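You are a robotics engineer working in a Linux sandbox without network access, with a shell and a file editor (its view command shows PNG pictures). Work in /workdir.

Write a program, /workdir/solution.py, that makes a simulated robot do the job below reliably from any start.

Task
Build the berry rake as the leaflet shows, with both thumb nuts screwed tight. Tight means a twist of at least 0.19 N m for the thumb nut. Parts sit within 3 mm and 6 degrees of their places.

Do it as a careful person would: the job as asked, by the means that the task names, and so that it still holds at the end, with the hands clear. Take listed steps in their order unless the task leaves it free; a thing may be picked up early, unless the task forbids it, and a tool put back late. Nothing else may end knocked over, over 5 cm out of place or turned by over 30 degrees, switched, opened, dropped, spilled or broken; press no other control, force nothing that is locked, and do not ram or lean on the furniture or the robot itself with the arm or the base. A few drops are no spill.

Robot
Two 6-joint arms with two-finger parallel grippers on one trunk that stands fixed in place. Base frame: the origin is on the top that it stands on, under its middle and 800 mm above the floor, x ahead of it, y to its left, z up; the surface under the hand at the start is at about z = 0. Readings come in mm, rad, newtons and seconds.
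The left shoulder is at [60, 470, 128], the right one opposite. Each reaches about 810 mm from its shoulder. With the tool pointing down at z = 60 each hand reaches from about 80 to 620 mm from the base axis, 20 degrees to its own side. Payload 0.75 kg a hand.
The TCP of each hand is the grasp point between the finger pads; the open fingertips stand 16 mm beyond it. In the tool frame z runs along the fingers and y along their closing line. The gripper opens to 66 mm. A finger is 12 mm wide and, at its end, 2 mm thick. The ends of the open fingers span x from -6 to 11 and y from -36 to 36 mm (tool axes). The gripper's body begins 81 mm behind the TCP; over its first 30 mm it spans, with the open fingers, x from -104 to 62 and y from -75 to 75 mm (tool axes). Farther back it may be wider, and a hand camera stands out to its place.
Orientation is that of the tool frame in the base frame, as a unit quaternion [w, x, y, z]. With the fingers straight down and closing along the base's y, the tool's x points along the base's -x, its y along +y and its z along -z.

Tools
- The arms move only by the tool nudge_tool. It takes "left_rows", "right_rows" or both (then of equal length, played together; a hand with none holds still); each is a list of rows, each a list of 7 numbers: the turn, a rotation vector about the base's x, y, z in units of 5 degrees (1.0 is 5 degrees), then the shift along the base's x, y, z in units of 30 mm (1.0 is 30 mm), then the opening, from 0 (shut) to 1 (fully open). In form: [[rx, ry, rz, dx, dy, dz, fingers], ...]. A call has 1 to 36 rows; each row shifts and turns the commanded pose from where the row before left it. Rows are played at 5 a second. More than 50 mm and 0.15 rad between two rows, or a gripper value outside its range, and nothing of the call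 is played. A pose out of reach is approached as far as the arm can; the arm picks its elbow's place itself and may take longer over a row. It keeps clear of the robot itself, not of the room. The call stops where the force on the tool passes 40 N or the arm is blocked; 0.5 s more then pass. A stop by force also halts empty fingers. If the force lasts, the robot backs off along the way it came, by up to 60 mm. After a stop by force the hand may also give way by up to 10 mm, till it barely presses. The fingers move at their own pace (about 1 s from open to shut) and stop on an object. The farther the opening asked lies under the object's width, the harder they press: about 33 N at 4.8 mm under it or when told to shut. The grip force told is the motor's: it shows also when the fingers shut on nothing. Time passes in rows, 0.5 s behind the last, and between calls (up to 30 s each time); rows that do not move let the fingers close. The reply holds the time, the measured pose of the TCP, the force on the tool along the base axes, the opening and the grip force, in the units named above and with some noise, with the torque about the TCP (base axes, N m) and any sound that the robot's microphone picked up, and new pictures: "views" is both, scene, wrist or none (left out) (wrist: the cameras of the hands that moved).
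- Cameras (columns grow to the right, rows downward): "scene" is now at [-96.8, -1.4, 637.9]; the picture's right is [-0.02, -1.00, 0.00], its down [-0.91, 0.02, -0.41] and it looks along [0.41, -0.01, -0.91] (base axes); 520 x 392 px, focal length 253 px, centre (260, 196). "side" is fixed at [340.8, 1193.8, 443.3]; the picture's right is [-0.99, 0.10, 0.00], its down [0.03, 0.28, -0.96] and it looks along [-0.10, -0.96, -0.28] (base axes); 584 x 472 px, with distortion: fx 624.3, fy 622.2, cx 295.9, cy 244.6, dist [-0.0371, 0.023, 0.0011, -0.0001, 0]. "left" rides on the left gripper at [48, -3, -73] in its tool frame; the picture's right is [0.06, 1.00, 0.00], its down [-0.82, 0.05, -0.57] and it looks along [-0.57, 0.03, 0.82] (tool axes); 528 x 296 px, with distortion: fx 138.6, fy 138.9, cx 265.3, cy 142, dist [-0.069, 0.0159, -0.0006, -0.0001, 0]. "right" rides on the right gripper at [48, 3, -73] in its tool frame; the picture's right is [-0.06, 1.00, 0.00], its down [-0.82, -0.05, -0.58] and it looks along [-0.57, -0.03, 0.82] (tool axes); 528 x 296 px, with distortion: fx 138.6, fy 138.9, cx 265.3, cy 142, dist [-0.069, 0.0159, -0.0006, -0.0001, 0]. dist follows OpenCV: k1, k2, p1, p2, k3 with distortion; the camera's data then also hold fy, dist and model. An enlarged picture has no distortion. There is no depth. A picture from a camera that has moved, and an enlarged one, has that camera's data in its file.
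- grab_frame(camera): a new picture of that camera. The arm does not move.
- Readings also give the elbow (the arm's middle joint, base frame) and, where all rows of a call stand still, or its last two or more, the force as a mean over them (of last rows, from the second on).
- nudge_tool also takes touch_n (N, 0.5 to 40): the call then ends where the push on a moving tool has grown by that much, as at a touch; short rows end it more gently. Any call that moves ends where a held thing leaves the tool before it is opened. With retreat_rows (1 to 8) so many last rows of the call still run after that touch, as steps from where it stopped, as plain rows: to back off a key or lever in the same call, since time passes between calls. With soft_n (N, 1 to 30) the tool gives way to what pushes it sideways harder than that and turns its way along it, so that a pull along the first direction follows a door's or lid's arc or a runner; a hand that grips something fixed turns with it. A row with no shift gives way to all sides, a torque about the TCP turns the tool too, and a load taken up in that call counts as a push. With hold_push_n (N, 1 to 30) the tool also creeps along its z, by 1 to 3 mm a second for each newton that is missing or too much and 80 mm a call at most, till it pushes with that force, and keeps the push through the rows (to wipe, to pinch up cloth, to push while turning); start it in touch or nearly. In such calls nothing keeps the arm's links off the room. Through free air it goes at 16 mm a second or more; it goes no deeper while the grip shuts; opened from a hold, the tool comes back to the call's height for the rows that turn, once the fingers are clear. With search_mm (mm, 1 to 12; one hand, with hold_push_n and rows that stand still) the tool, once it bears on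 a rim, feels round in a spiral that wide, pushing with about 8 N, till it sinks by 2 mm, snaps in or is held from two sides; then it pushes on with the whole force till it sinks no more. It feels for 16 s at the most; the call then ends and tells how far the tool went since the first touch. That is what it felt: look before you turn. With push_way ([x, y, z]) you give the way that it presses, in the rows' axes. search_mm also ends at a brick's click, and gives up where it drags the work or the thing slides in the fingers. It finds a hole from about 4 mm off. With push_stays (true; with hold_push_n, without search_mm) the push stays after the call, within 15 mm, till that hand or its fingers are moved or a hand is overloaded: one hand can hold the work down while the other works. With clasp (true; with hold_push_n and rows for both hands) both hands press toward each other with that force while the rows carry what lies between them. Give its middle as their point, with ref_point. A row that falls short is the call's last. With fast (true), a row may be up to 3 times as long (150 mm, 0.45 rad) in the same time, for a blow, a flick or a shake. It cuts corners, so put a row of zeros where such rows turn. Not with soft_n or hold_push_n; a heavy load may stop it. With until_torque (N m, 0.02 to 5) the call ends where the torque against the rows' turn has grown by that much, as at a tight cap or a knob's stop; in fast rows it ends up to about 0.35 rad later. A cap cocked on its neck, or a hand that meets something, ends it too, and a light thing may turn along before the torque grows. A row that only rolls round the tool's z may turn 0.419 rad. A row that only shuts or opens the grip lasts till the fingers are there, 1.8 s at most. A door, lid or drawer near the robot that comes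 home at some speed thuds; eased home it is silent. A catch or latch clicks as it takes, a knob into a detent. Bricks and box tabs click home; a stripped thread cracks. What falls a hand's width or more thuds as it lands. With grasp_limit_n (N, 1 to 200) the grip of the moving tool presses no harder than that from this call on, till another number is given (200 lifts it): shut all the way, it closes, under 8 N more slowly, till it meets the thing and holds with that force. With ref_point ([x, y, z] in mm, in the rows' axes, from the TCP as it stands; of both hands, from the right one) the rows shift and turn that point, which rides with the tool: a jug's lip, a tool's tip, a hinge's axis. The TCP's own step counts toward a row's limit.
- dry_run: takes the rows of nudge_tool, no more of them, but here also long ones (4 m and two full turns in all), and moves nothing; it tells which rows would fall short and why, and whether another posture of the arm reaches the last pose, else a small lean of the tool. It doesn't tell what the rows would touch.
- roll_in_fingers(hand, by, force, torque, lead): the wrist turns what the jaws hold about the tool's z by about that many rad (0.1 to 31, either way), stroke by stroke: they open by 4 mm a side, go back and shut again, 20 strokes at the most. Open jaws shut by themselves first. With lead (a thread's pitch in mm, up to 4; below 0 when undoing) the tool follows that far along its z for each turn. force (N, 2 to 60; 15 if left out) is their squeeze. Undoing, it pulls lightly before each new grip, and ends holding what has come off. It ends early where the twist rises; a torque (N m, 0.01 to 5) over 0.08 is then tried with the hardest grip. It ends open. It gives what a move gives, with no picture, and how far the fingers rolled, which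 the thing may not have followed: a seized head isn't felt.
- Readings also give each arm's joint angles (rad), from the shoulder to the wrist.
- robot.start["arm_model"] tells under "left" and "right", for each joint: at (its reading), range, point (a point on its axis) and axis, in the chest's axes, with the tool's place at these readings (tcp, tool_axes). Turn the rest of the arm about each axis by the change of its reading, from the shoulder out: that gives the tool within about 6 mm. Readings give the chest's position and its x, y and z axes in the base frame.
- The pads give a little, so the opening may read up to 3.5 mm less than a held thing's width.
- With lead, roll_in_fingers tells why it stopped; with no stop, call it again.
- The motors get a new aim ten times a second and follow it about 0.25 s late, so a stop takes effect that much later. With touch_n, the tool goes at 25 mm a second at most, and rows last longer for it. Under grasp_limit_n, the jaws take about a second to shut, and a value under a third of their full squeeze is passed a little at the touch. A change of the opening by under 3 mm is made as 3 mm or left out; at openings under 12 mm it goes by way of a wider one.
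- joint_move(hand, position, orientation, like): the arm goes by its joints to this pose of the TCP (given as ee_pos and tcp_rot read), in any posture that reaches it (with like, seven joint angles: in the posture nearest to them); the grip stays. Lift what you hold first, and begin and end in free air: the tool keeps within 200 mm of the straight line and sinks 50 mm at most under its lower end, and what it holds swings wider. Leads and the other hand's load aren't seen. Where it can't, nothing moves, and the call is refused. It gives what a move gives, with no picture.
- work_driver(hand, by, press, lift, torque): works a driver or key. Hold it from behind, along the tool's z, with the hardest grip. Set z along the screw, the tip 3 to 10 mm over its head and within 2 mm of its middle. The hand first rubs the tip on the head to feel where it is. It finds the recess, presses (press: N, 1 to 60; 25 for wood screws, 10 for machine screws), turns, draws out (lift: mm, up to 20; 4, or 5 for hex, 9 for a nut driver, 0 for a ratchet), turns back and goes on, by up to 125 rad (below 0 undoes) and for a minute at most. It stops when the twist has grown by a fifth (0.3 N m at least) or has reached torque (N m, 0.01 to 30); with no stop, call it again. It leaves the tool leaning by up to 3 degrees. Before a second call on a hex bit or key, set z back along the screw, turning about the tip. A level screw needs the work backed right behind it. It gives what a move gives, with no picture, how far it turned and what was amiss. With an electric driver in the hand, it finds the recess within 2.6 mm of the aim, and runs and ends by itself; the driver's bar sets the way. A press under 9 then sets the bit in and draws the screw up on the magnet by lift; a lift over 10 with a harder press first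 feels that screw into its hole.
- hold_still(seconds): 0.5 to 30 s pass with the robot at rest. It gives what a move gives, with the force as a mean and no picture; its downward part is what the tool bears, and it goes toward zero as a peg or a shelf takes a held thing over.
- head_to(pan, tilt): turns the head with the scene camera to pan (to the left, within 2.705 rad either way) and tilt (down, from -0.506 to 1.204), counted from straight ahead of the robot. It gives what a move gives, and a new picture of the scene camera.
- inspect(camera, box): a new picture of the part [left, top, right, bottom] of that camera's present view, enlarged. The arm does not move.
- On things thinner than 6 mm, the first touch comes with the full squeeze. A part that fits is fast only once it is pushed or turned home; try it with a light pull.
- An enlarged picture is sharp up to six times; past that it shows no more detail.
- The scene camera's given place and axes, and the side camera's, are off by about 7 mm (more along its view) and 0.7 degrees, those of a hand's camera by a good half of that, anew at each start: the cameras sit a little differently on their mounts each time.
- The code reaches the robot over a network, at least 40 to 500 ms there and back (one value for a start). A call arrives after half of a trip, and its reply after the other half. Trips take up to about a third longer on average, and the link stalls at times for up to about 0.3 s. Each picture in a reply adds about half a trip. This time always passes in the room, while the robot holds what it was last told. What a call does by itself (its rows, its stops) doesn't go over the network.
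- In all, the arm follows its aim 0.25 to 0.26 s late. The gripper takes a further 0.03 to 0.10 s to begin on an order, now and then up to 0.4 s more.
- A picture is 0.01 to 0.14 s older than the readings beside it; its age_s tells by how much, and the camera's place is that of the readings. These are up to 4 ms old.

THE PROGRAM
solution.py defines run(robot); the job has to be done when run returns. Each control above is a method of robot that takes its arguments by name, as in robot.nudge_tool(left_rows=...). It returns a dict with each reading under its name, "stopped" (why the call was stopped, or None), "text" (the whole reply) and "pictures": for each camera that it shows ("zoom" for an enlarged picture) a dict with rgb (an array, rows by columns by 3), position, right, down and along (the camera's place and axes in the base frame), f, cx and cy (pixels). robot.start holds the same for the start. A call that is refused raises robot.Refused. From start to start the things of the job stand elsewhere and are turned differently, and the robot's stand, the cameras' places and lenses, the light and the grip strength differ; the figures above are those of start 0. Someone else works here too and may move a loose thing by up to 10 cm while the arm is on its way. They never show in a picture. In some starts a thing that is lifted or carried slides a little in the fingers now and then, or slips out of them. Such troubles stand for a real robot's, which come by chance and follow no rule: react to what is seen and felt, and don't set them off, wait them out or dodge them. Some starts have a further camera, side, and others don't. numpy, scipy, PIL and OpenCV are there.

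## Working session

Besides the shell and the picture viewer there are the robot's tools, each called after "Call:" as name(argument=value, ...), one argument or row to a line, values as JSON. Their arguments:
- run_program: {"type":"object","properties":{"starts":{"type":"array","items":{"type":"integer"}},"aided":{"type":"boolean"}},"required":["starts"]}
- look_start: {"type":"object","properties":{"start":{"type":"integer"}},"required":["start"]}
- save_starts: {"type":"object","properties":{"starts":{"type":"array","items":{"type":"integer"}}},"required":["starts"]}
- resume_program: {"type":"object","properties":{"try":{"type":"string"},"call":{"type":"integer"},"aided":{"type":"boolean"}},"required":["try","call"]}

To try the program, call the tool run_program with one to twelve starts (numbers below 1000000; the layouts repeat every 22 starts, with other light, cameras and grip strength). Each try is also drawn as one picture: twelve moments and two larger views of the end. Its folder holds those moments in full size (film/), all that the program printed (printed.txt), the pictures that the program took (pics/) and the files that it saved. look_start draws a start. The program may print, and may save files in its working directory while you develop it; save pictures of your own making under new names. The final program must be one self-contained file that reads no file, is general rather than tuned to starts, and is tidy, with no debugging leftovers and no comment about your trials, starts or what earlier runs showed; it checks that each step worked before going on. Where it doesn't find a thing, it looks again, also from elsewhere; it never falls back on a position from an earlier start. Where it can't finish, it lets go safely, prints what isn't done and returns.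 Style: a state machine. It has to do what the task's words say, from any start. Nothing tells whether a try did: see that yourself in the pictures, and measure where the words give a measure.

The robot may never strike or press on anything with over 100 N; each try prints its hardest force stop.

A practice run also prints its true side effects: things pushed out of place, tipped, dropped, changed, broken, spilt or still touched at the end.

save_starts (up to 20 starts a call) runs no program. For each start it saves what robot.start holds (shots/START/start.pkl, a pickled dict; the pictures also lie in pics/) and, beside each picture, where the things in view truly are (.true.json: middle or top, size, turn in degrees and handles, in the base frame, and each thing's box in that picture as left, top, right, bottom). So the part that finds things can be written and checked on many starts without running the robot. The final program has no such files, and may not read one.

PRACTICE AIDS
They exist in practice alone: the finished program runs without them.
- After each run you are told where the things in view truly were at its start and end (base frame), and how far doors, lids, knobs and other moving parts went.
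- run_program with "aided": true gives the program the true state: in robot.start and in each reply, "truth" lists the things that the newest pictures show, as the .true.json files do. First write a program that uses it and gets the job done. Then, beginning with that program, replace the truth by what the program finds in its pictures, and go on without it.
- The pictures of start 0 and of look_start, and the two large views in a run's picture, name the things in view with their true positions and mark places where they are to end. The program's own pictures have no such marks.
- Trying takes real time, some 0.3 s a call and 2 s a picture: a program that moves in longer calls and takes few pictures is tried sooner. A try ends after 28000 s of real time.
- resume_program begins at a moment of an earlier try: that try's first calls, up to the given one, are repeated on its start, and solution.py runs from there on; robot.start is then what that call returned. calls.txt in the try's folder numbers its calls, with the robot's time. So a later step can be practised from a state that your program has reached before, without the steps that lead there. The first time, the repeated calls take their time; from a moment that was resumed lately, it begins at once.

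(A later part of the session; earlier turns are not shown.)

View /tmp/o.png

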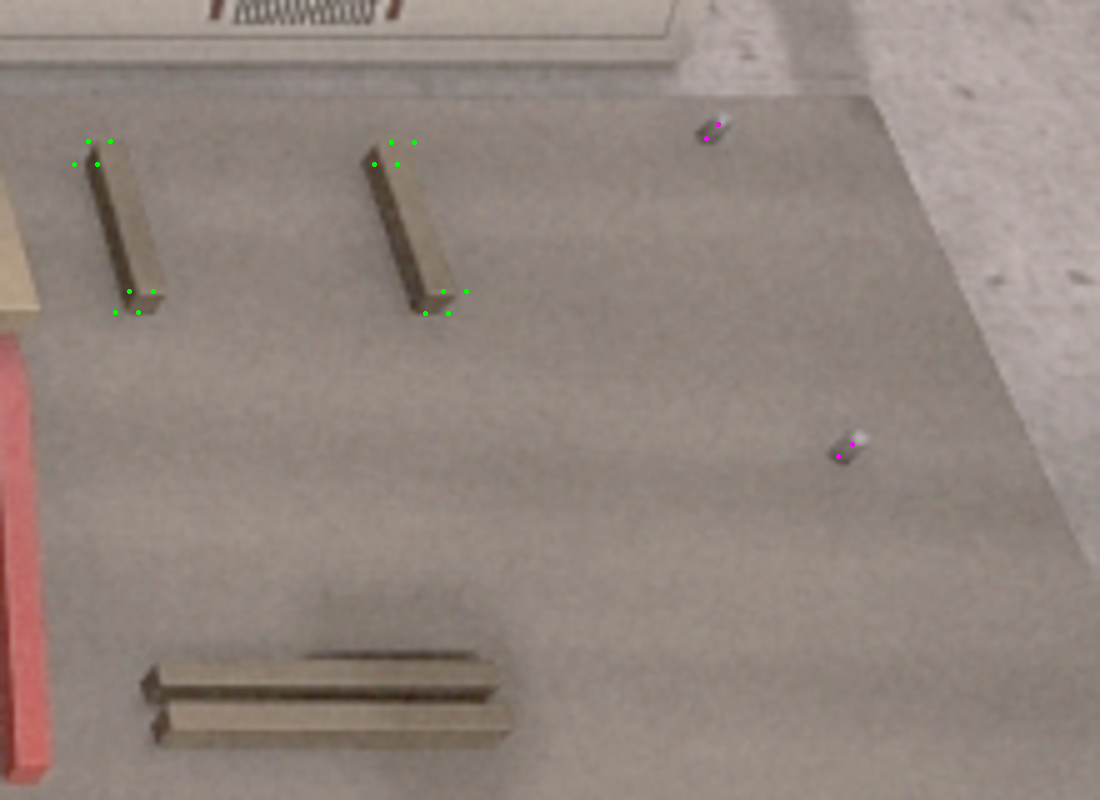

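```bash
cd /workdir && wc -l src/*.py dev/*.py && cat src/10_geom.py src/20_vision.py
```

```text
   197 src/10_geom.py
   277 src/20_vision.py
   123 src/25_parts.py
   133 src/30_kinds.py
   319 src/40_arm.py
   153 src/50_head.py
   156 src/60_plan.py
   423 src/70_hand.py
   280 src/80_job.py
    44 dev/ba.py
    16 dev/dr.py
    22 dev/dv.py
    19 dev/e1.py
    34 dev/e2.py
    34 dev/e3.py
    24 dev/e4.py
    39 dev/e5.py
   149 dev/hooks.py
    37 dev/lib0.py
    39 dev/models_param.py
    25 dev/off.py
    31 dev/t_plan.py
    31 dev/x1.py
  2605 total
from collections import namedtuple
from dataclasses import dataclass
from enum import Enum, auto
from itertools import islice

import numpy as np
import cv2
from scipy.spatial import ConvexHull
from scipy.spatial.transform import Rotation


# ---------------------------------------------------------------- poses (4 x 4, mm)

def pose(x=0.0, y=0.0, z=0.0, rx=0.0, ry=0.0, rz=0.0):
    """A pose from a place and turns in degrees about x, then y, then z."""
    T = np.eye(4)
    T[:3, :3] = Rotation.from_euler('xyz', [rx, ry, rz], degrees=True).as_matrix()
    T[:3, 3] = x, y, z
    return T


def frame(R, p):
    T = np.eye(4)
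    T[:3, :3], T[:3, 3] = R, p
    return T


def inv(T):
    return frame(T[:3, :3].T, -T[:3, :3].T @ T[:3, 3])


def apply(T, P):
    return np.asarray(P, float) @ T[:3, :3].T + T[:3, 3]


def unit(v):
    v = np.asarray(v, float)
    return v / np.maximum(np.linalg.norm(v, axis=-1, keepdims=True), 1e-12)


def turn_matrix(vector):
    return cv2.Rodrigues(np.asarray(vector, float))[0]


def turn_vector(R):
    return Rotation.from_matrix(R[:3, :3]).as_rotvec()


def twisted(T, twist, pivot):
    """T turned by twist[:3] (rad) about pivot and then shifted by twist[3:]."""
    R = turn_matrix(twist[:3])
    return frame(R @ T[:3, :3], R @ (T[:3, 3] - pivot) + pivot + twist[3:])


def twist_between(A, B, pivot=None):
    """The twist that takes A to B, about pivot (A's origin if left out)."""
    pivot = A[:3, 3] if pivot is None else pivot
    M = B @ inv(A)
    return np.r_[turn_vector(M), apply(M, pivot) - pivot]


def shifted(T, x=0.0, y=0.0, z=0.0):
    return pose(x, y, z) @ T


def levelled(T, z):
    """T set upright at that height."""
    return pose(T[0, 3], T[1, 3], z, rz=yaw_of(T))


def yaw_of(T):
    return float(np.degrees(np.arctan2(T[1, 0], T[0, 0])))


def tilt_of(T):
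    return float(np.degrees(np.arccos(np.clip(T[2, 2], -1, 1))))


def wrap(angle, period=360.0):
    return (angle + period / 2) % period - period / 2


# ---------------------------------------------------------------- shapes

class Solid:
    """A convex solid: its bounding planes and its edges, which count in a fit with that weight."""

    def __init__(self, points, weight=1.0):
        self.points, self.weight = np.asarray(points, float), weight
        hull = ConvexHull(self.points)
        faces = hull.equations
        self.planes = faces[np.unique(faces.round(4) + 0.0, axis=0, return_index=True)[1]]
        self.edges = []
        for i, (corners, others) in enumerate(zip(hull.simplices, hull.neighbors)):
            for k, j in enumerate(others):
                if j > i and faces[i, :3] @ faces[j, :3] < 0.9999:
                    a, b = self.points[np.delete(corners, k)]
                    self.edges.append((a, b, faces[i, :3], faces[j, :3]))

    def holds(self, P, margin=0.0):
        return (P @ self.planes[:, :3].T + self.planes[:, 3] < margin).all(axis=1)


def box(xs, ys, zs, weight=1.0):
    return Solid([(x, y, z) for x in xs for y in ys for z in zs], weight)


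def slab(outline, ys, weight=1.0):
    """An outline in x and z, drawn out along y."""
    return Solid([(x, y, z) for x, z in outline for y in ys], weight)


def lathe(profile, place=None, sides=24, weight=1.0):
    """A turned solid about the z of place, from (radius, height) pairs."""
    angles = np.arange(sides) * 2 * np.pi / sides
    points = [(r * np.cos(a), r * np.sin(a), z) for r, z in profile for a in angles]
    return Solid(points if place is None else apply(place, points), weight)


def rod(a, b, radius, sides=8, weight=1.0):
    a, b = np.asarray(a, float), np.asarray(b, float)
    turn = Rotation.align_vectors([b - a], [[0, 0, 1]])[0].as_matrix()
    return lathe([(radius, 0), (radius, np.linalg.norm(b - a))], frame(turn, a), sides, weight)


class Shape:
    """Convex solids and the rims of bores, with sample points along all their edges."""
    STEP = 2.5

    def __init__(self, solids, bores=(), rough=None):
        self.solids = list(solids)
        self.rough = rough or self.solids
        rows = [self._edge_rows(s) for s in self.solids if s.weight]
        rows += [self._rim_rows(*bore) for bore in bores]
        self.rows = np.vstack(rows) if rows else np.zeros((0, 14))
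        corners = np.vstack([s.points for s in self.solids])
        self.low, self.high = corners.min(axis=0), corners.max(axis=0)
        self.middle = (self.low + self.high) / 2
        self.corners = np.array([(x, y, z) for x in (0, 1) for y in (0, 1) for z in (0, 1)]) * (self.high - self.low) + self.low
        cloud = np.vstack([corners, self.rows[:, :3]])
        self.cloud = cloud[np.unique(np.round(cloud / 7), axis=0, return_index=True)[1]]

    def _edge_rows(self, solid):
        """Per sample: point, tangent, both face normals, weighted length, and whether only an outline shows it."""
        rows = []
        for a, b, n1, n2 in solid.edges:
            length = np.linalg.norm(b - a)
            count = max(1, int(round(length / self.STEP)))
            rest = np.r_[(b - a) / length, n1, n2, solid.weight * length / count, n1 @ n2 > 0.85]
            points = a + np.outer((np.arange(count) + 0.5) / count, b - a)
            rows.append(np.c_[points, np.tile(rest, (count, 1))])
        rows = np.vstack(rows)
        P, n1, n2 = rows[:, :3], rows[:, 6:9], rows[:, 9:12]
        out, across = unit(n1 + n2), unit(n1 - n2)
        covered = np.zeros((3, len(rows)), bool)
        for other in self.solids:
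            if other is not solid:
                for k, way in enumerate((out, across, -across)):
                    covered[k] |= other.holds(P + 0.2 * way)
        free = ~covered.any(axis=0)
        crease = covered[0] & (covered[1] ^ covered[2])
        return rows[free | crease]

    @staticmethod
    def _rim_rows(centre, radius, up):
        angles = np.arange(20) * 2 * np.pi / 20
        ring = np.c_[np.cos(angles), np.sin(angles), 0 * angles]
        normal = np.tile([0.0, 0.0, up], (20, 1))
        return np.c_[centre + radius * ring, np.cross(normal, ring), normal, normal,
                     np.full(20, 2 * radius * 2 * np.pi / 20), np.zeros(20)]

    def distance(self, P, far=40.0):
        """About how far the nearest of the points lies from the shape; below zero inside it."""
        P = P[((P > self.low - far) & (P < self.high + far)).all(axis=1)]
        if not len(P):
            return far
        return min(far, *((P @ s.planes[:, :3].T + s.planes[:, 3]).max(axis=1).min() for s in self.rough))

    def hides(self, P, eye):
        """Which of the points this shape hides from the eye, all in the shape's frame."""
        hidden = np.zeros(len(P), bool)
        near = np.flatnonzero(_pierces(np.r_[np.c_[np.eye(3), -self.high], np.c_[-np.eye(3), self.low]], P, eye, 0.0))
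        for solid in self.solids:
            if len(near):
                hit = _pierces(solid.planes, P[near], eye, 0.12)
                hidden[near[hit]] = True
                near = near[~hit]
        return hidden


def _pierces(planes, P, eye, shrink):
    start = P @ planes[:, :3].T + (planes[:, 3] + shrink)
    slope = (planes[:, :3] @ eye + planes[:, 3] + shrink) - start
    slope[np.abs(slope) < 1e-9] = 1e-9
    t = -start / slope
    enter = np.maximum(np.where(slope < 0, t, 0).max(axis=1), 0)
    return enter < np.minimum(np.where(slope > 0, t, 1).min(axis=1), 1)


# ---------------------------------------------------------------- pictures and model fitting

class View:
    """A picture with its camera; place is the camera's pose in the frame that one works in."""
    BINS = 8

    def __init__(self, picture, place=None):
        self.rgb = np.ascontiguousarray(picture['rgb'][:, :, :3]).astype(np.float32)
        self.height, self.width = self.rgb.shape[:2]
        self.focal = np.array([picture['f'], picture.get('fy', picture['f'])], float)
        self.centre = np.array([picture['cx'], picture['cy']], float) - 0.5
        self.dist = picture.get('dist')
        self.place = camera_pose(picture) if place is None else place
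        self._oriented = None

    @property
    def eye(self):
        return self.place[:3, 3]

    def project(self, P):
        Q = (np.asarray(P, float) - self.eye) @ self.place[:3, :3]
        xy = Q[..., :2] / np.maximum(Q[..., 2:], 1e-3)
        if self.dist is not None:
            r2 = np.minimum((xy ** 2).sum(axis=-1, keepdims=True), 6.0)
            xy = xy * (1 + self.dist[0] * r2 + self.dist[1] * r2 ** 2)
        return xy * self.focal + self.centre

    def ray(self, uv):
        xy = (np.asarray(uv, float) - self.centre) / self.focal
        return np.concatenate([xy, np.ones_like(xy[..., :1])], axis=-1) @ self.place[:3, :3].T

    def on_level(self, uv, z):
        ray = self.ray(uv)
        return self.eye + ray * (z - self.eye[2]) / ray[..., 2:]

    def inside(self, uv, border=3):
        return ((uv >= border) & (uv <= np.array([self.width, self.height]) - 1 - border)).all(axis=-1)

    def sample(self, uv):
        flat = uv.reshape(len(uv), -1, 2).astype(np.float32)
        colours = cv2.remap(self.rgb, flat, None, cv2.INTER_LINEAR, borderMode=cv2.BORDER_REPLICATE)
        return colours.reshape(uv.shape[:-1] + (3,))

    def scale(self, point):
        """Pixels to the millimetre at a point."""
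        return self.focal[0] / np.linalg.norm(point - self.eye)

    def silhouette(self, shape, T, grow=0):
        mask = np.zeros((self.height, self.width), np.uint8)
        for solid in shape.rough:
            P = apply(T, solid.points)
            if ((P - self.eye) @ self.place[:3, 2]).min() > 5:
                cv2.fillConvexPoly(mask, cv2.convexHull(self.project(P).round().astype(np.int32)), 1)
        return cv2.dilate(mask, np.ones((2 * grow + 1,) * 2)) > 0

    def gradients(self):
        """For each pixel: how clear an edge it lies on, and the direction of that edge's normal."""
        log = np.log(cv2.GaussianBlur(self.rgb, (0, 0), 0.9) + 14)
        gx, gy = (_tinted(cv2.Sobel(log, cv2.CV_32F, a, 1 - a) / 4) for a in (1, 0))
        xx, xy, yy = ((a * b).sum(axis=2) for a, b in ((gx, gx), (gx, gy), (gy, gy)))
        power = np.hypot(xx - yy, 2 * xy)
        return power / (power + 0.10 ** 2), 0.5 * np.arctan2(2 * xy, xx - yy)

    def ribbing(self, spacing):
        """For each pixel: how much of the fine detail over a patch of the table around it repeats at this spacing."""
        period = spacing * self.scale(self.on_level(self.centre, 0))
        ground = self.on_level(np.stack(np.meshgrid(np.arange(self.width), np.arange(self.height)), axis=-1), 12.0)
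        grey = np.log(self.rgb.mean(axis=2) + 14)
        grey -= cv2.GaussianBlur(grey, (0, 0), period / 3)

        def around(layer):
            return cv2.GaussianBlur(np.float32(layer), (0, 0), period)

        phases = (ground @ (np.cos(a), np.sin(a), 0) * 2 * np.pi / spacing for a in np.radians(np.arange(0, 180, 5)))
        power = np.max([sum(around(grey * wave(k * phase)) ** 2 for wave in (np.cos, np.sin) for k in (1, 2))
                        for phase in phases], axis=0)
        patch = cv2.getStructuringElement(cv2.MORPH_ELLIPSE, (int(4.5 * period) | 1,) * 2)
        return cv2.morphologyEx(2 * power / (around(grey ** 2) + 0.012 ** 2), cv2.MORPH_OPEN, patch)

    def likeness(self, material, strictness=1.0):
        """Which pixels look like this material; the steel comb is told by the even spacing of its tines."""
        if material == 'steel':
            ribbing = self.ribbing(TINE_SPACING)
            return ribbing > 0.45 * strictness * ribbing.max()
        r, g, b = np.moveaxis(np.log(cv2.GaussianBlur(self.rgb, (0, 0), 0.8) + 10), 2, 0)
        return {'red': r - np.maximum(g, b) - np.abs(g - b) > 0.5 * strictness,
                'blue': b - np.maximum(r, g) > 0.35 * strictness,
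                'wood': (g - b > 0.24 * strictness) & (g - b < 0.6 / strictness) & (np.abs(r - g - 0.14) < 0.19 / strictness),
                'brass': (g - b > 0.55 * strictness) & (np.abs(r - g - 0.27) < 0.33 / strictness)}[material]

    def oriented(self):
        """Half-size maps of edge strength, one for each direction of the edge's normal."""
        if self._oriented is None:
            strength, angle = self.gradients()
            maps = []
            for k in range(self.BINS):
                layer = (strength * np.cos(angle - k * np.pi / self.BINS) ** 8).astype(np.float32)
                layer = cv2.GaussianBlur(cv2.dilate(layer, np.ones((3, 3))), (0, 0), 1.2)[::2, ::2]
                maps.append(layer - 0.6 * cv2.blur(layer, (15, 15)))
            self._oriented = np.array(maps)
        return self._oriented


def camera_pose(picture):
    axes = np.array([picture['right'], picture['down'], picture['along']], float).T
    return frame(Rotation.from_matrix(axes).as_matrix(), picture['position'])


def _tinted(change):
    """A change of colour with the change of hue stressed, as shadows change mostly brightness."""
    grey = change.mean(axis=-1, keepdims=True)
    return 0.577 * grey + 1.3 * (change - grey)


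def spread(tilt, yaw, lateral, height):
    """Standard deviations of a pose in degrees and mm, as a twist."""
    return np.r_[np.radians([tilt, tilt, yaw]), lateral, lateral, height]


class Outline:
    """The edge samples of a group of shapes that one view shows."""

    def __init__(self, view, group, T, occluders, limit):
        everything = [(shape, T @ place) for shape, place in group] + list(occluders)
        points, tangents, lengths = [], [], []
        for shape, place in group:
            rows, here = shape.rows, T @ place
            sight = unit(apply(inv(here), view.eye) - rows[:, :3])
            f1, f2 = (sight * rows[:, 6:9]).sum(axis=1), (sight * rows[:, 9:12]).sum(axis=1)
            rows = rows[np.where(rows[:, 13] > 0, f1 * f2 < 0, np.maximum(f1, f2) > 0.03)]
            P = apply(here, rows[:, :3])
            keep = view.inside(view.project(P)) & ((P - view.eye) @ view.place[:3, 2] > 15)
            points.append(P[keep])
            tangents.append(rows[keep, 3:6] @ here[:3, :3].T)
            lengths.append(rows[keep, 12])
        P, D, length = np.vstack(points), np.vstack(tangents), np.concatenate(lengths)
        pixels = np.linalg.norm(view.project(P + D * 0.1) - view.project(P), axis=1) * 10 * length
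        chance = np.minimum(pixels / 4, 1)
        chance *= min(1.0, 1.5 * limit / max(chance.sum(), 1))
        keep = (np.arange(len(P)) * 0.6180339887) % 1 < chance
        P, D = P[keep], D[keep]
        for shape, place in everything:
            back = inv(place)
            keep = ~shape.hides(apply(back, P), apply(back, view.eye))
            P, D = P[keep], D[keep]
        self.view, self.P, self.D = view, apply(inv(T), P), D @ T[:3, :3]

    def at(self, T):
        """The samples' places, pixels and picture normals with the group at T."""
        P = apply(T, self.P)
        uv = self.view.project(P)
        along = unit(self.view.project(P + self.D @ T[:3, :3].T * 0.1) - uv)
        return P, uv, np.c_[-along[:, 1], along[:, 0]]

    def slopes(self, P, normal, pivot):
        """How far each sample moves along its normal for a twist about pivot."""
        uv = self.view.project(P)
        g = np.stack([((self.view.project(P + 0.05 * e) - uv) * normal).sum(axis=1) / 0.05 for e in np.eye(3)], axis=1)
        return np.c_[np.cross(P - pivot, g), g]

    def edges(self, uv, normal, reach):
        """Offsets and strengths of the picture's edges along each normal."""
        steps = np.arange(-reach - 3, reach + 4)
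        along = np.c_[normal[:, 1], -normal[:, 0]]
        grid = (uv[:, None, None] + steps[None, :, None, None] * normal[:, None, None]
                + np.array([-2.0, -1, 0, 1, 2])[None, None, :, None] * along[:, None, None])
        profile = self.view.sample(grid).mean(axis=2)
        change = profile[:, 3:-1] - profile[:, 1:-3]
        level = (profile[:, 4:] + profile[:, :-4]) / 2 + 14
        size = np.linalg.norm(change, axis=2)
        before, here, after = size[:, :-2], size[:, 1:-1], size[:, 2:]
        power = (_tinted(change / level)[:, 1:-1] ** 2).sum(axis=2)
        strength = power / (power + 0.09 ** 2) * (0.6 + 0.4 * power / (power + 0.4 ** 2))
        strength *= (here >= before) & (here > after)
        offset = np.clip(0.5 * (before - after) / np.minimum(before - 2 * here + after, -1e-6), -0.5, 0.5)
        return steps[3:-3] + offset, strength


class Fit:
    """A fitted pose, the share of its edges that the pictures bear out, and how sure it is."""

    def __init__(self, T, match=0.0, count=0, evidence=None, merit=-np.inf):
        self.T, self.match, self.count, self.evidence, self.merit = T, match, count, evidence, merit

    def good(self, match=0.4, count=40):
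        return self.match >= match and self.count >= count


class Fitter:
    """Fits a rigid group of shapes to views, given a guess and its spread or covariance about a pivot."""

    def __init__(self, views, group, guess, sigma, occluders=(), pivot=None, axes=None):
        self.views, self.guess, self.occluders = views, guess, occluders
        self.group = [(group, np.eye(4))] if isinstance(group, Shape) else group
        self.pivot = guess[:3, 3] if pivot is None else np.asarray(pivot, float)
        self.root = np.diag(sigma) if np.ndim(sigma) == 1 else np.linalg.cholesky(sigma)
        if axes is not None:
            self.root = np.kron(np.eye(2), axes[:3, :3]) @ self.root
        self.stiffness = np.linalg.inv(self.root @ self.root.T)

    def outlines(self, T, limit):
        found = [Outline(view, self.group, T, self.occluders, limit) for view in self.views]
        return [o for o in found if len(o.P) > 3]

    def refine(self, T, widths=(1.6, 1.1, 0.8, 0.7), limit=700):
        """Pulls the outline onto the nearest edges, with ever less tolerance."""
        result, outlines = Fit(T), []
        for stage, width in enumerate(widths):
            if stage % 3 == 0:
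                outlines = self.outlines(T, limit)
            if not outlines:
                return Fit(T)
            J, offsets, strengths = [], [], []
            for outline in outlines:
                P, uv, normal = outline.at(T)
                offset, strength = outline.edges(uv, normal, int(2.5 * width + 1.5))
                J.append(outline.slopes(P, normal, self.pivot))
                offsets.append(offset)
                strengths.append(strength * outline.view.inside(uv)[:, None])
            J, offsets, strengths = np.vstack(J), np.vstack(offsets), np.vstack(strengths)
            strayed, step = twist_between(self.guess, T, self.pivot), np.zeros(6)
            for _ in range(5):
                pull = strengths * np.exp(-0.5 * ((offsets - (J @ step)[:, None]) / width) ** 2)
                share = pull / (pull.sum(axis=1, keepdims=True) + 0.25)
                gain = 0.15 / width ** 2
                H = gain * (J.T * share.sum(axis=1)) @ J + self.stiffness
                step = np.linalg.solve(H, gain * J.T @ (share * offsets).sum(axis=1) - self.stiffness @ strayed)
            T = twisted(T, step, self.pivot)
            strayed += step
            match = float(pull.max(axis=1).mean())
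            merit = match - 0.004 * strayed @ self.stiffness @ strayed
            result = Fit(T, match, len(J), H - self.stiffness, merit)
        return result

    def guesses(self, tries, keep):
        """The most promising poses with their scores: draws from the spread, each slid over the first view."""
        outline = Outline(self.views[0], self.group, self.guess, self.occluders, 220)
        if len(outline.P) < 10:
            return []
        view, maps = outline.view, outline.view.oriented()
        P, uv, _ = outline.at(self.guess)
        slide = np.array([outline.slopes(P, np.tile(e, (len(P), 1)), self.pivot).mean(axis=0) for e in np.eye(2)]) @ self.root
        solve = np.linalg.pinv(slide)
        reach = int(np.clip(1.5 * np.linalg.norm(slide, axis=1).max(), 3, 60))
        padded = np.pad(maps, ((0, 0), (reach, reach), (reach, reach)))
        moves = 2.0 * np.stack(np.meshgrid(*[np.arange(-reach, reach + 1)] * 2), axis=-1)
        cost = 0.004 * ((moves @ solve.T) ** 2).sum(axis=-1)
        draws = np.random.default_rng(0).normal(size=(tries, 6)) * 1.2
        draws[0] = 0
        found = []
        for draw in draws - draws @ (solve @ slide).T:
            T = twisted(self.guess, self.root @ draw, self.pivot)
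            _, uv, normal = outline.at(T)
            ok = view.inside(uv, 1)
            bins = np.round(np.arctan2(normal[ok, 1], normal[ok, 0]) * View.BINS / np.pi).astype(int) % View.BINS
            score = np.zeros(cost.shape, np.float32)
            for k, (u, v) in zip(bins, np.round(uv[ok] / 2).astype(int)):
                score += padded[k, v:v + 2 * reach + 1, u:u + 2 * reach + 1]
            score = score / len(uv) - cost - 0.002 * draw @ draw
            best = np.unravel_index(score.argmax(), score.shape)
            found.append((score[best], T, uv.mean(axis=0) + moves[best]))
        poses = []
        for score, T, aim in sorted(found, key=lambda f: -f[0])[:keep]:
            for _ in range(2):
                T = twisted(T, self.root @ solve @ (aim - outline.at(T)[1].mean(axis=0)), self.pivot)
            poses.append((score, T))
        return poses

    def rough(self, T):
        return self.refine(T, (5.0, 3.5, 2.4, 1.6, 1.1), 300)

    def search(self, tries=60, keep=6):
        """The best fit anywhere within the spread."""
        starts = [self.guess] + [T for _, T in self.guesses(tries, keep)]
        return self.refine(max(map(self.rough, starts), key=lambda f: f.merit).T)
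```

```bash
cd /workdir && cat src/25_parts.py src/30_kinds.py
```

```text
# ---------------------------------------------------------------- the kit (mm)
# Every part has its z up and its x toward the rake's back, as it sits in the finished rake.

TINE_SPACING = 6.96


def _body():
    solids = [box((-57.5, 57.5), (-76, 76), (0, 10)),
              box((49.3, 57.5), (-60.5, 60.5), (10, 65.8)),
              box((30.5, 49.3), (-60.5, 60.5), (58.8, 65.8))]
    for k in (1, -1):
        solids += [box((-57.5, 48), (55.1 * k, 61.05 * k), (10, 20)),
                   box((-57.5, 48), (69.95 * k, 76 * k), (10, 20)),
                   box((-57.5, -43), (61.05 * k, 69.95 * k), (10, 20)),
                   box((38, 48), (61.05 * k, 69.95 * k), (10, 20)),
                   lathe([(3, 10), (3, 97), (2, 98)], pose(14.5, 50 * k)),
                   lathe([(3, 10), (3, 26.5), (1.8, 28)], pose(-43.5, 35 * k))]
    return Shape(solids)


def _comb():
    bar = box((-10.9, 10.9), (-52.7, 52.7), (0, 14))
    tines = []
    for y in np.arange(-7, 8) * TINE_SPACING:
        tines += [rod((-10.9, y, 4), (-66.3, y, 4), 1.0, 12, 0.08), rod((-66.3, y, 4), (-80.8, y, 10.3), 1.0, 12, 0.08)]
    rough = [bar, box((-66, -11), (-50, 50), (3, 5)), slab([(-66, 3), (-66, 5), (-81, 11.3), (-81, 9.3)], (-50, 50))]
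    return Shape([bar] + tines, [((0, y, 14), 3.75, 1) for y in (35, -35)], rough)


def _side():
    ys = (-3.95, 3.95)
    return Shape([slab([(-89.9, 10.2), (-89.9, 20), (-10.2, 56), (5.4, 56), (7.6, 53.8), (7.6, 10.2)], ys),
                  box((7.6, 14.4), ys, (10.2, 47)),
                  slab([(14.4, 10.2), (14.4, 53.8), (16.6, 56), (89.9, 56), (89.9, 10.2)], ys),
                  box((-10, 70), ys, (0, 10.2))])


def _gate():
    return Shape([lathe([(2.75, -69.3), (2.75, 69.3)], pose(rx=90)),
                  lathe([(4.25, -52), (4.25, 52)], pose(rx=90)),
                  box((-1.25, 1.25), (-52, 52), (-30, -2))])


def _handle():
    return Shape([box((-12.9, 12.9), (-62, 62), (0, 6)),
                  lathe([(8, 6), (8, 47)]),
                  lathe([(8, -45), (11, -42), (11, 42), (8, 45)], pose(z=47, ry=90))],
                 [((0, y, 6), 4.0, 1) for y in (50, -50)])


def _board():
    solids = [box((-112.5, 112.5), (-350, 350), (0, 13))]
    for k in (1, -1):
        solids += [box((x + 4.8 * k, x + 11.5 * k), (170.2, 249.8), (13, 29)) for x in (30, 85)]
        solids.append(box((-75 + 1.8 * k, -75 + 8.6 * k), (-190, -110), (13, 24)))
    return Shape(solids)


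BODY, COMB, SIDE, GATE, HANDLE, BOARD = _body(), _comb(), _side(), _gate(), _handle(), _board()
TOP = Shape([box((-29, 29), (-72, 72), (0, 10))], [((15, y, 10), 3.75, 1) for y in (50, -50)])
NUT = Shape([lathe([(12.85, 5), (12.85, 16)]), lathe([(6.8, 0), (6.8, 5)])], [((0, 0, 16), 3.2, 1), ((0, 0, 0), 3.2, -1)])
HOLDERS = Shape(BOARD.solids[1:])
BOARD_TOP = 13.0

# Where the board's holders present their parts, in the board's frame.
BODY_HOME = pose(32.5, 0, 13)
SIDE_HOMES = (pose(30, 240, 13, rz=-90), pose(85, 240, 13, rz=-90))
GATE_HOME = pose(-75, -150, 43)
TOP_HOME = pose(65, -172, 23)
HANDLE_HOME = pose(48, -300, 13, rz=90)

# Where the leaflet puts the parts, in the body's frame.
COMB_SEAT = pose(-43.5, 0, 10)
SIDE_SEATS = {'right': pose(-32.5, -65.5, 10), 'left': pose(-32.5, 65.5, 10)}
GATE_SEAT = pose(-21.5, 0, 59.75)
TOP_SEAT = pose(-0.5, 0, 66)
HANDLE_SEAT = pose(14.5, 0, 76)
NUT_SEATS = {'right': pose(14.5, -50, 82), 'left': pose(14.5, 50, 82)}
SIDE_TONGUE = [(-10, 0, 0), (70, 0, 0)]
SLOT_DEPTH = 10.0
THREAD_LENGTH, THREAD_PITCH = 5.0, 1.0
TIGHT = 0.19


# ---------------------------------------------------------------- the gripper, in the tool frame

def _finger(k, margin=0.0):
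    """One finger with its tip at y = 0, as the hand's camera sees it."""
    def level(z, xs, ys):
        return [(x + dx, k * (y + dy), z) for x, dx in zip(xs, (-margin, margin)) for y, dy in zip(ys, (-margin, margin))]
    wedge = level(16 + margin, (-2.5, 7.5), (0, 1.1)) + level(-34, (-24.5, 15.6), (7.3, 30.2))
    root = level(-34, (-18, 20), (4, 19)) + level(-52, (-25, 30), (6, 26)) + level(-75, (-28, 32), (6, 30))
    return Shape([Solid(wedge), Solid(root, weight=0)])


def _lattice(xs, ys, zs, step=13.0):
    axes = [np.linspace(a, b, int(np.ceil(abs(b - a) / step)) + 1) for a, b in (xs, ys, zs)]
    return np.stack(np.meshgrid(*axes), axis=-1).reshape(-1, 3)


FINGERS = {k: _finger(k) for k in (1, -1)}
FINGER_MASKS = {k: _finger(k, 0.7) for k in (1, -1)}
TIP_X, TIP_Z = 2.5, 16.0
FINGER_CLOUD = np.vstack([_lattice((TIP_X - half, TIP_X + half), (0.1 * h, min(1 + 0.47 * h, 26)), (TIP_Z - h,) * 2, 6.0)
                          for h in (0, 3, 7, 12, 18, 24, 30, 37, 45, 55, 65, 78, 90) for half in [min(5 + 0.345 * h, 28)]])
PALM_CLOUD = np.vstack([_lattice((-20, 25), (-75, 75), (-81, -108), 16), _lattice((30, 62), (-12, 12), (-62, -100)),
                        _lattice((-112, -56), (-24, 24), (-92, -140), 25), _lattice((-30, 30), (-30, 30), (-120, -220), 35)])


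def gripper_cloud(opening):
    finger = FINGER_CLOUD + (0, opening / 2, 0)
    return np.vstack([finger, finger * (1, -1, 1), PALM_CLOUD])


def grasp(x, y, z, yaw, lean=0.0):
    """The tool's pose with its fingertips at a point, pointing down and leaning about its closing line.

    With yaw 0 the fingers close along y and the hand's camera is on the -x side;
    a lean above 0 moves the wrist to the camera's side.
    """
    return pose(x, y, z, rz=yaw) @ pose(ry=180 - lean) @ pose(-TIP_X, 0, -TIP_Z)


# ---------------------------------------------------------------- how each sort of part is handled

Pinch = namedtuple('Pinch', 'tool width cost')


def pinches(x, z, width, yaws, leans, cost=0.0, y=0.0):
    """Ways to hold a part, as tool poses in its frame; a leaning fingertip stays as low as an upright one."""
    return [Pinch(grasp(x, y, z + 4 * abs(np.sin(np.radians(lean))), yaw, lean), width, cost + abs(lean) / 10)
            for yaw in yaws for lean in leans]


def nut_pinches():
    """Across the rim, deep or shallow; an upright tool has the nut on its own axis."""
    return [Pinch(pose(z=z, rz=yaw) @ pose(ry=180 - lean) @ pose(z=depth - TIP_Z), 25.5, cost + abs(lean) / 10)
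            for z, depth, cost in ((11, 3, 0), (13, 2, 3)) for yaw in (0, 180)
            for lean in (0, 15, -15, 30, -30, 45, -45, 60, -60, 90, -90, 135, -135, 180)]


@dataclass
class Kind:
    shape: Shape
    colours: tuple              # its materials; it is sought by the first
    pinches: list
    marks: list                 # the points that have to meet their counterparts
    entry: float                # height over the seat at which they do
    play: float                 # how far off they may then be
    rests: list                 # the ways it can lie, as turns about x and y
    turns: tuple = (0,)         # turns about z that leave it the same
    peek: float = 0.0           # how far in front of its seat it is held so as not to hide the studs
    proud: float = 0.0          # height over the seat at which it comes to rest

    @property
    def material(self):
        return self.colours[0]


LEANS = (0, 15, -15, 30, -30, 42, -42)
KINDS = {
    'comb': Kind(COMB, ('steel',), [p for y in (0, 14, -14, 24, -24) for p in pinches(0, 7, 21.8, (90, -90), LEANS, abs(y) / 12, y)],
                 [(0, 35, 0), (0, -35, 0)], 18, 0.6, [(0, 0)]),
    'side': Kind(SIDE, ('red',), [p for x in (2, -6, -14) for p in pinches(x, 42 + min(x + 6, 0) * 0.45, 8, (0, 180), LEANS, (2 - x) / 4)],
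                 SIDE_TONGUE, SLOT_DEPTH, 0.4, [(0, 0), (90, 0), (-90, 0)]),
    'gate': Kind(GATE, ('blue',), pinches(0, -3.5, 8.5, (90, -90), LEANS), [(0, 65, 0), (0, -65, 0)], 8, 0.9,
                 [(0, 0), (0, 84)], (0, 180)),
    'top': Kind(TOP, ('wood',), pinches(0, 2.5, 58, (90, -90), LEANS), [(15, 50, 0), (15, -50, 0)], 32, 0.5, [(0, 0)],
                peek=60),
    'handle': Kind(HANDLE, ('blue', 'red'), pinches(0, 42, 22, (0, 180), LEANS), [(0, 50, 0), (0, -50, 0)], 22, 0.6,
                   [(0, 0), (0, 55), (130, 0)], (0, 180), peek=32),
    'nut': Kind(NUT, ('brass',), nut_pinches(), [(0, 0, 0)], 16, 0.5,
                [(0, 0), (0, 35), (0, 90), (0, 180)], tuple(range(0, 360, 30)), proud=THREAD_LENGTH),
}


class Part:
    def __init__(self, name, kind):
        self.name, self.kind = name, KINDS[kind]
        self.shape = self.kind.shape
        self.T = None           # where it was last seen
        self.seat = None        # its pose in the body's frame, once it is fitted there
        self.tight = False

    def loose(self):
        """Whether it is known to lie somewhere outside the rake."""
        return self.T is not None and self.seat is None

    def middle(self):
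        return apply(self.T, self.shape.middle)


class World:
    """The parts board, the rake's body and the parts, in the base frame."""
    MAST = Shape([rod((0, 0, 0), (-45, 0, 640), 32, weight=0), lathe([(50, 0), (50, 25)], weight=0)])

    def __init__(self):
        self.board = self.body = None
        self.parts = {name: Part(name, name.split()[-1])
                      for name in ('comb', 'near side', 'far side', 'gate', 'top', 'handle', 'first nut', 'second nut')}

    def lay_out(self, board):
        """Expects the parts that have a holder in it."""
        self.board, self.body = board, board @ BODY_HOME
        homes = zip(('near side', 'far side', 'gate', 'top', 'handle'), SIDE_HOMES + (GATE_HOME, TOP_HOME, HANDLE_HOME))
        for name, home in homes:
            self.parts[name].T = board @ home

    def move_body(self, T):
        self.body = T
        for part in self.parts.values():
            if part.seat is not None:
                part.T = T @ part.seat

    def rake(self, without=None):
        """The rake as far as it is built, in the body's frame."""
        return [(BODY, np.eye(4))] + [(p.shape, p.seat) for p in self.parts.values() if p.seat is not None and p is not without]

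    def standing(self, without=None):
        parts = [(p.shape, p.T) for p in self.parts.values() if p.T is not None and p is not without]
        return [(BOARD, self.board), (BODY, self.body)] + parts

    def on_board(self, point, margin=0.0):
        return bool(BOARD.solids[0].holds(apply(inv(self.board), [(point[0], point[1], 5)]), margin)[0])

    def levels(self, view, uv):
        """The heights at which a thing seen at this pixel may lie: on the board or the table, or on the rake."""
        found = [BOARD_TOP if self.on_board(view.on_level(uv, BOARD_TOP + 7), 4.0) else 0.0]
        tops = []
        for shape, seat in self.rake():
            T = self.body @ seat
            for solid in shape.rough:
                top = apply(T, solid.points)[:, 2].max()
                if solid.holds(apply(inv(T), [view.on_level(uv, top + 7) - (0, 0, 8)]), 2.0)[0]:
                    tops.append(top)
        return found + sorted(set(np.round(tops)))[-2:]

    def in_the_way(self, part, T):
        """Whether a part lying at T is on the ground that the finished rake takes up, or hard by it."""
        x, y, _ = apply(inv(self.body) @ T, part.shape.cloud).T
        return bool(((x > -140) & (x < 60) & (np.abs(y) < 84)).any())

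    def in_workspace(self, point):
        x, y, _ = apply(inv(self.board), point)
        return -280 < x < 150 and -400 < y < 520

    def clearance(self, cloud, without=None, far=30.0, floor=True):
        """How far the points keep from all that stands here, and from the clutter behind and beside the board."""
        x, y, z = apply(inv(self.board), cloud).T
        clutter = min((127 + 0.6 * z - x).min() / 1.17, np.maximum(y + 385, z - 240).min(), np.maximum(520 - y, z - 120).min())
        things = self.standing(without) + [(self.MAST, np.eye(4))]
        if not floor:
            things[0] = (HOLDERS, self.board)
        return min(z.min() if floor else far, clutter, *(shape.distance(apply(inv(T), cloud), far) for shape, T in things))
```

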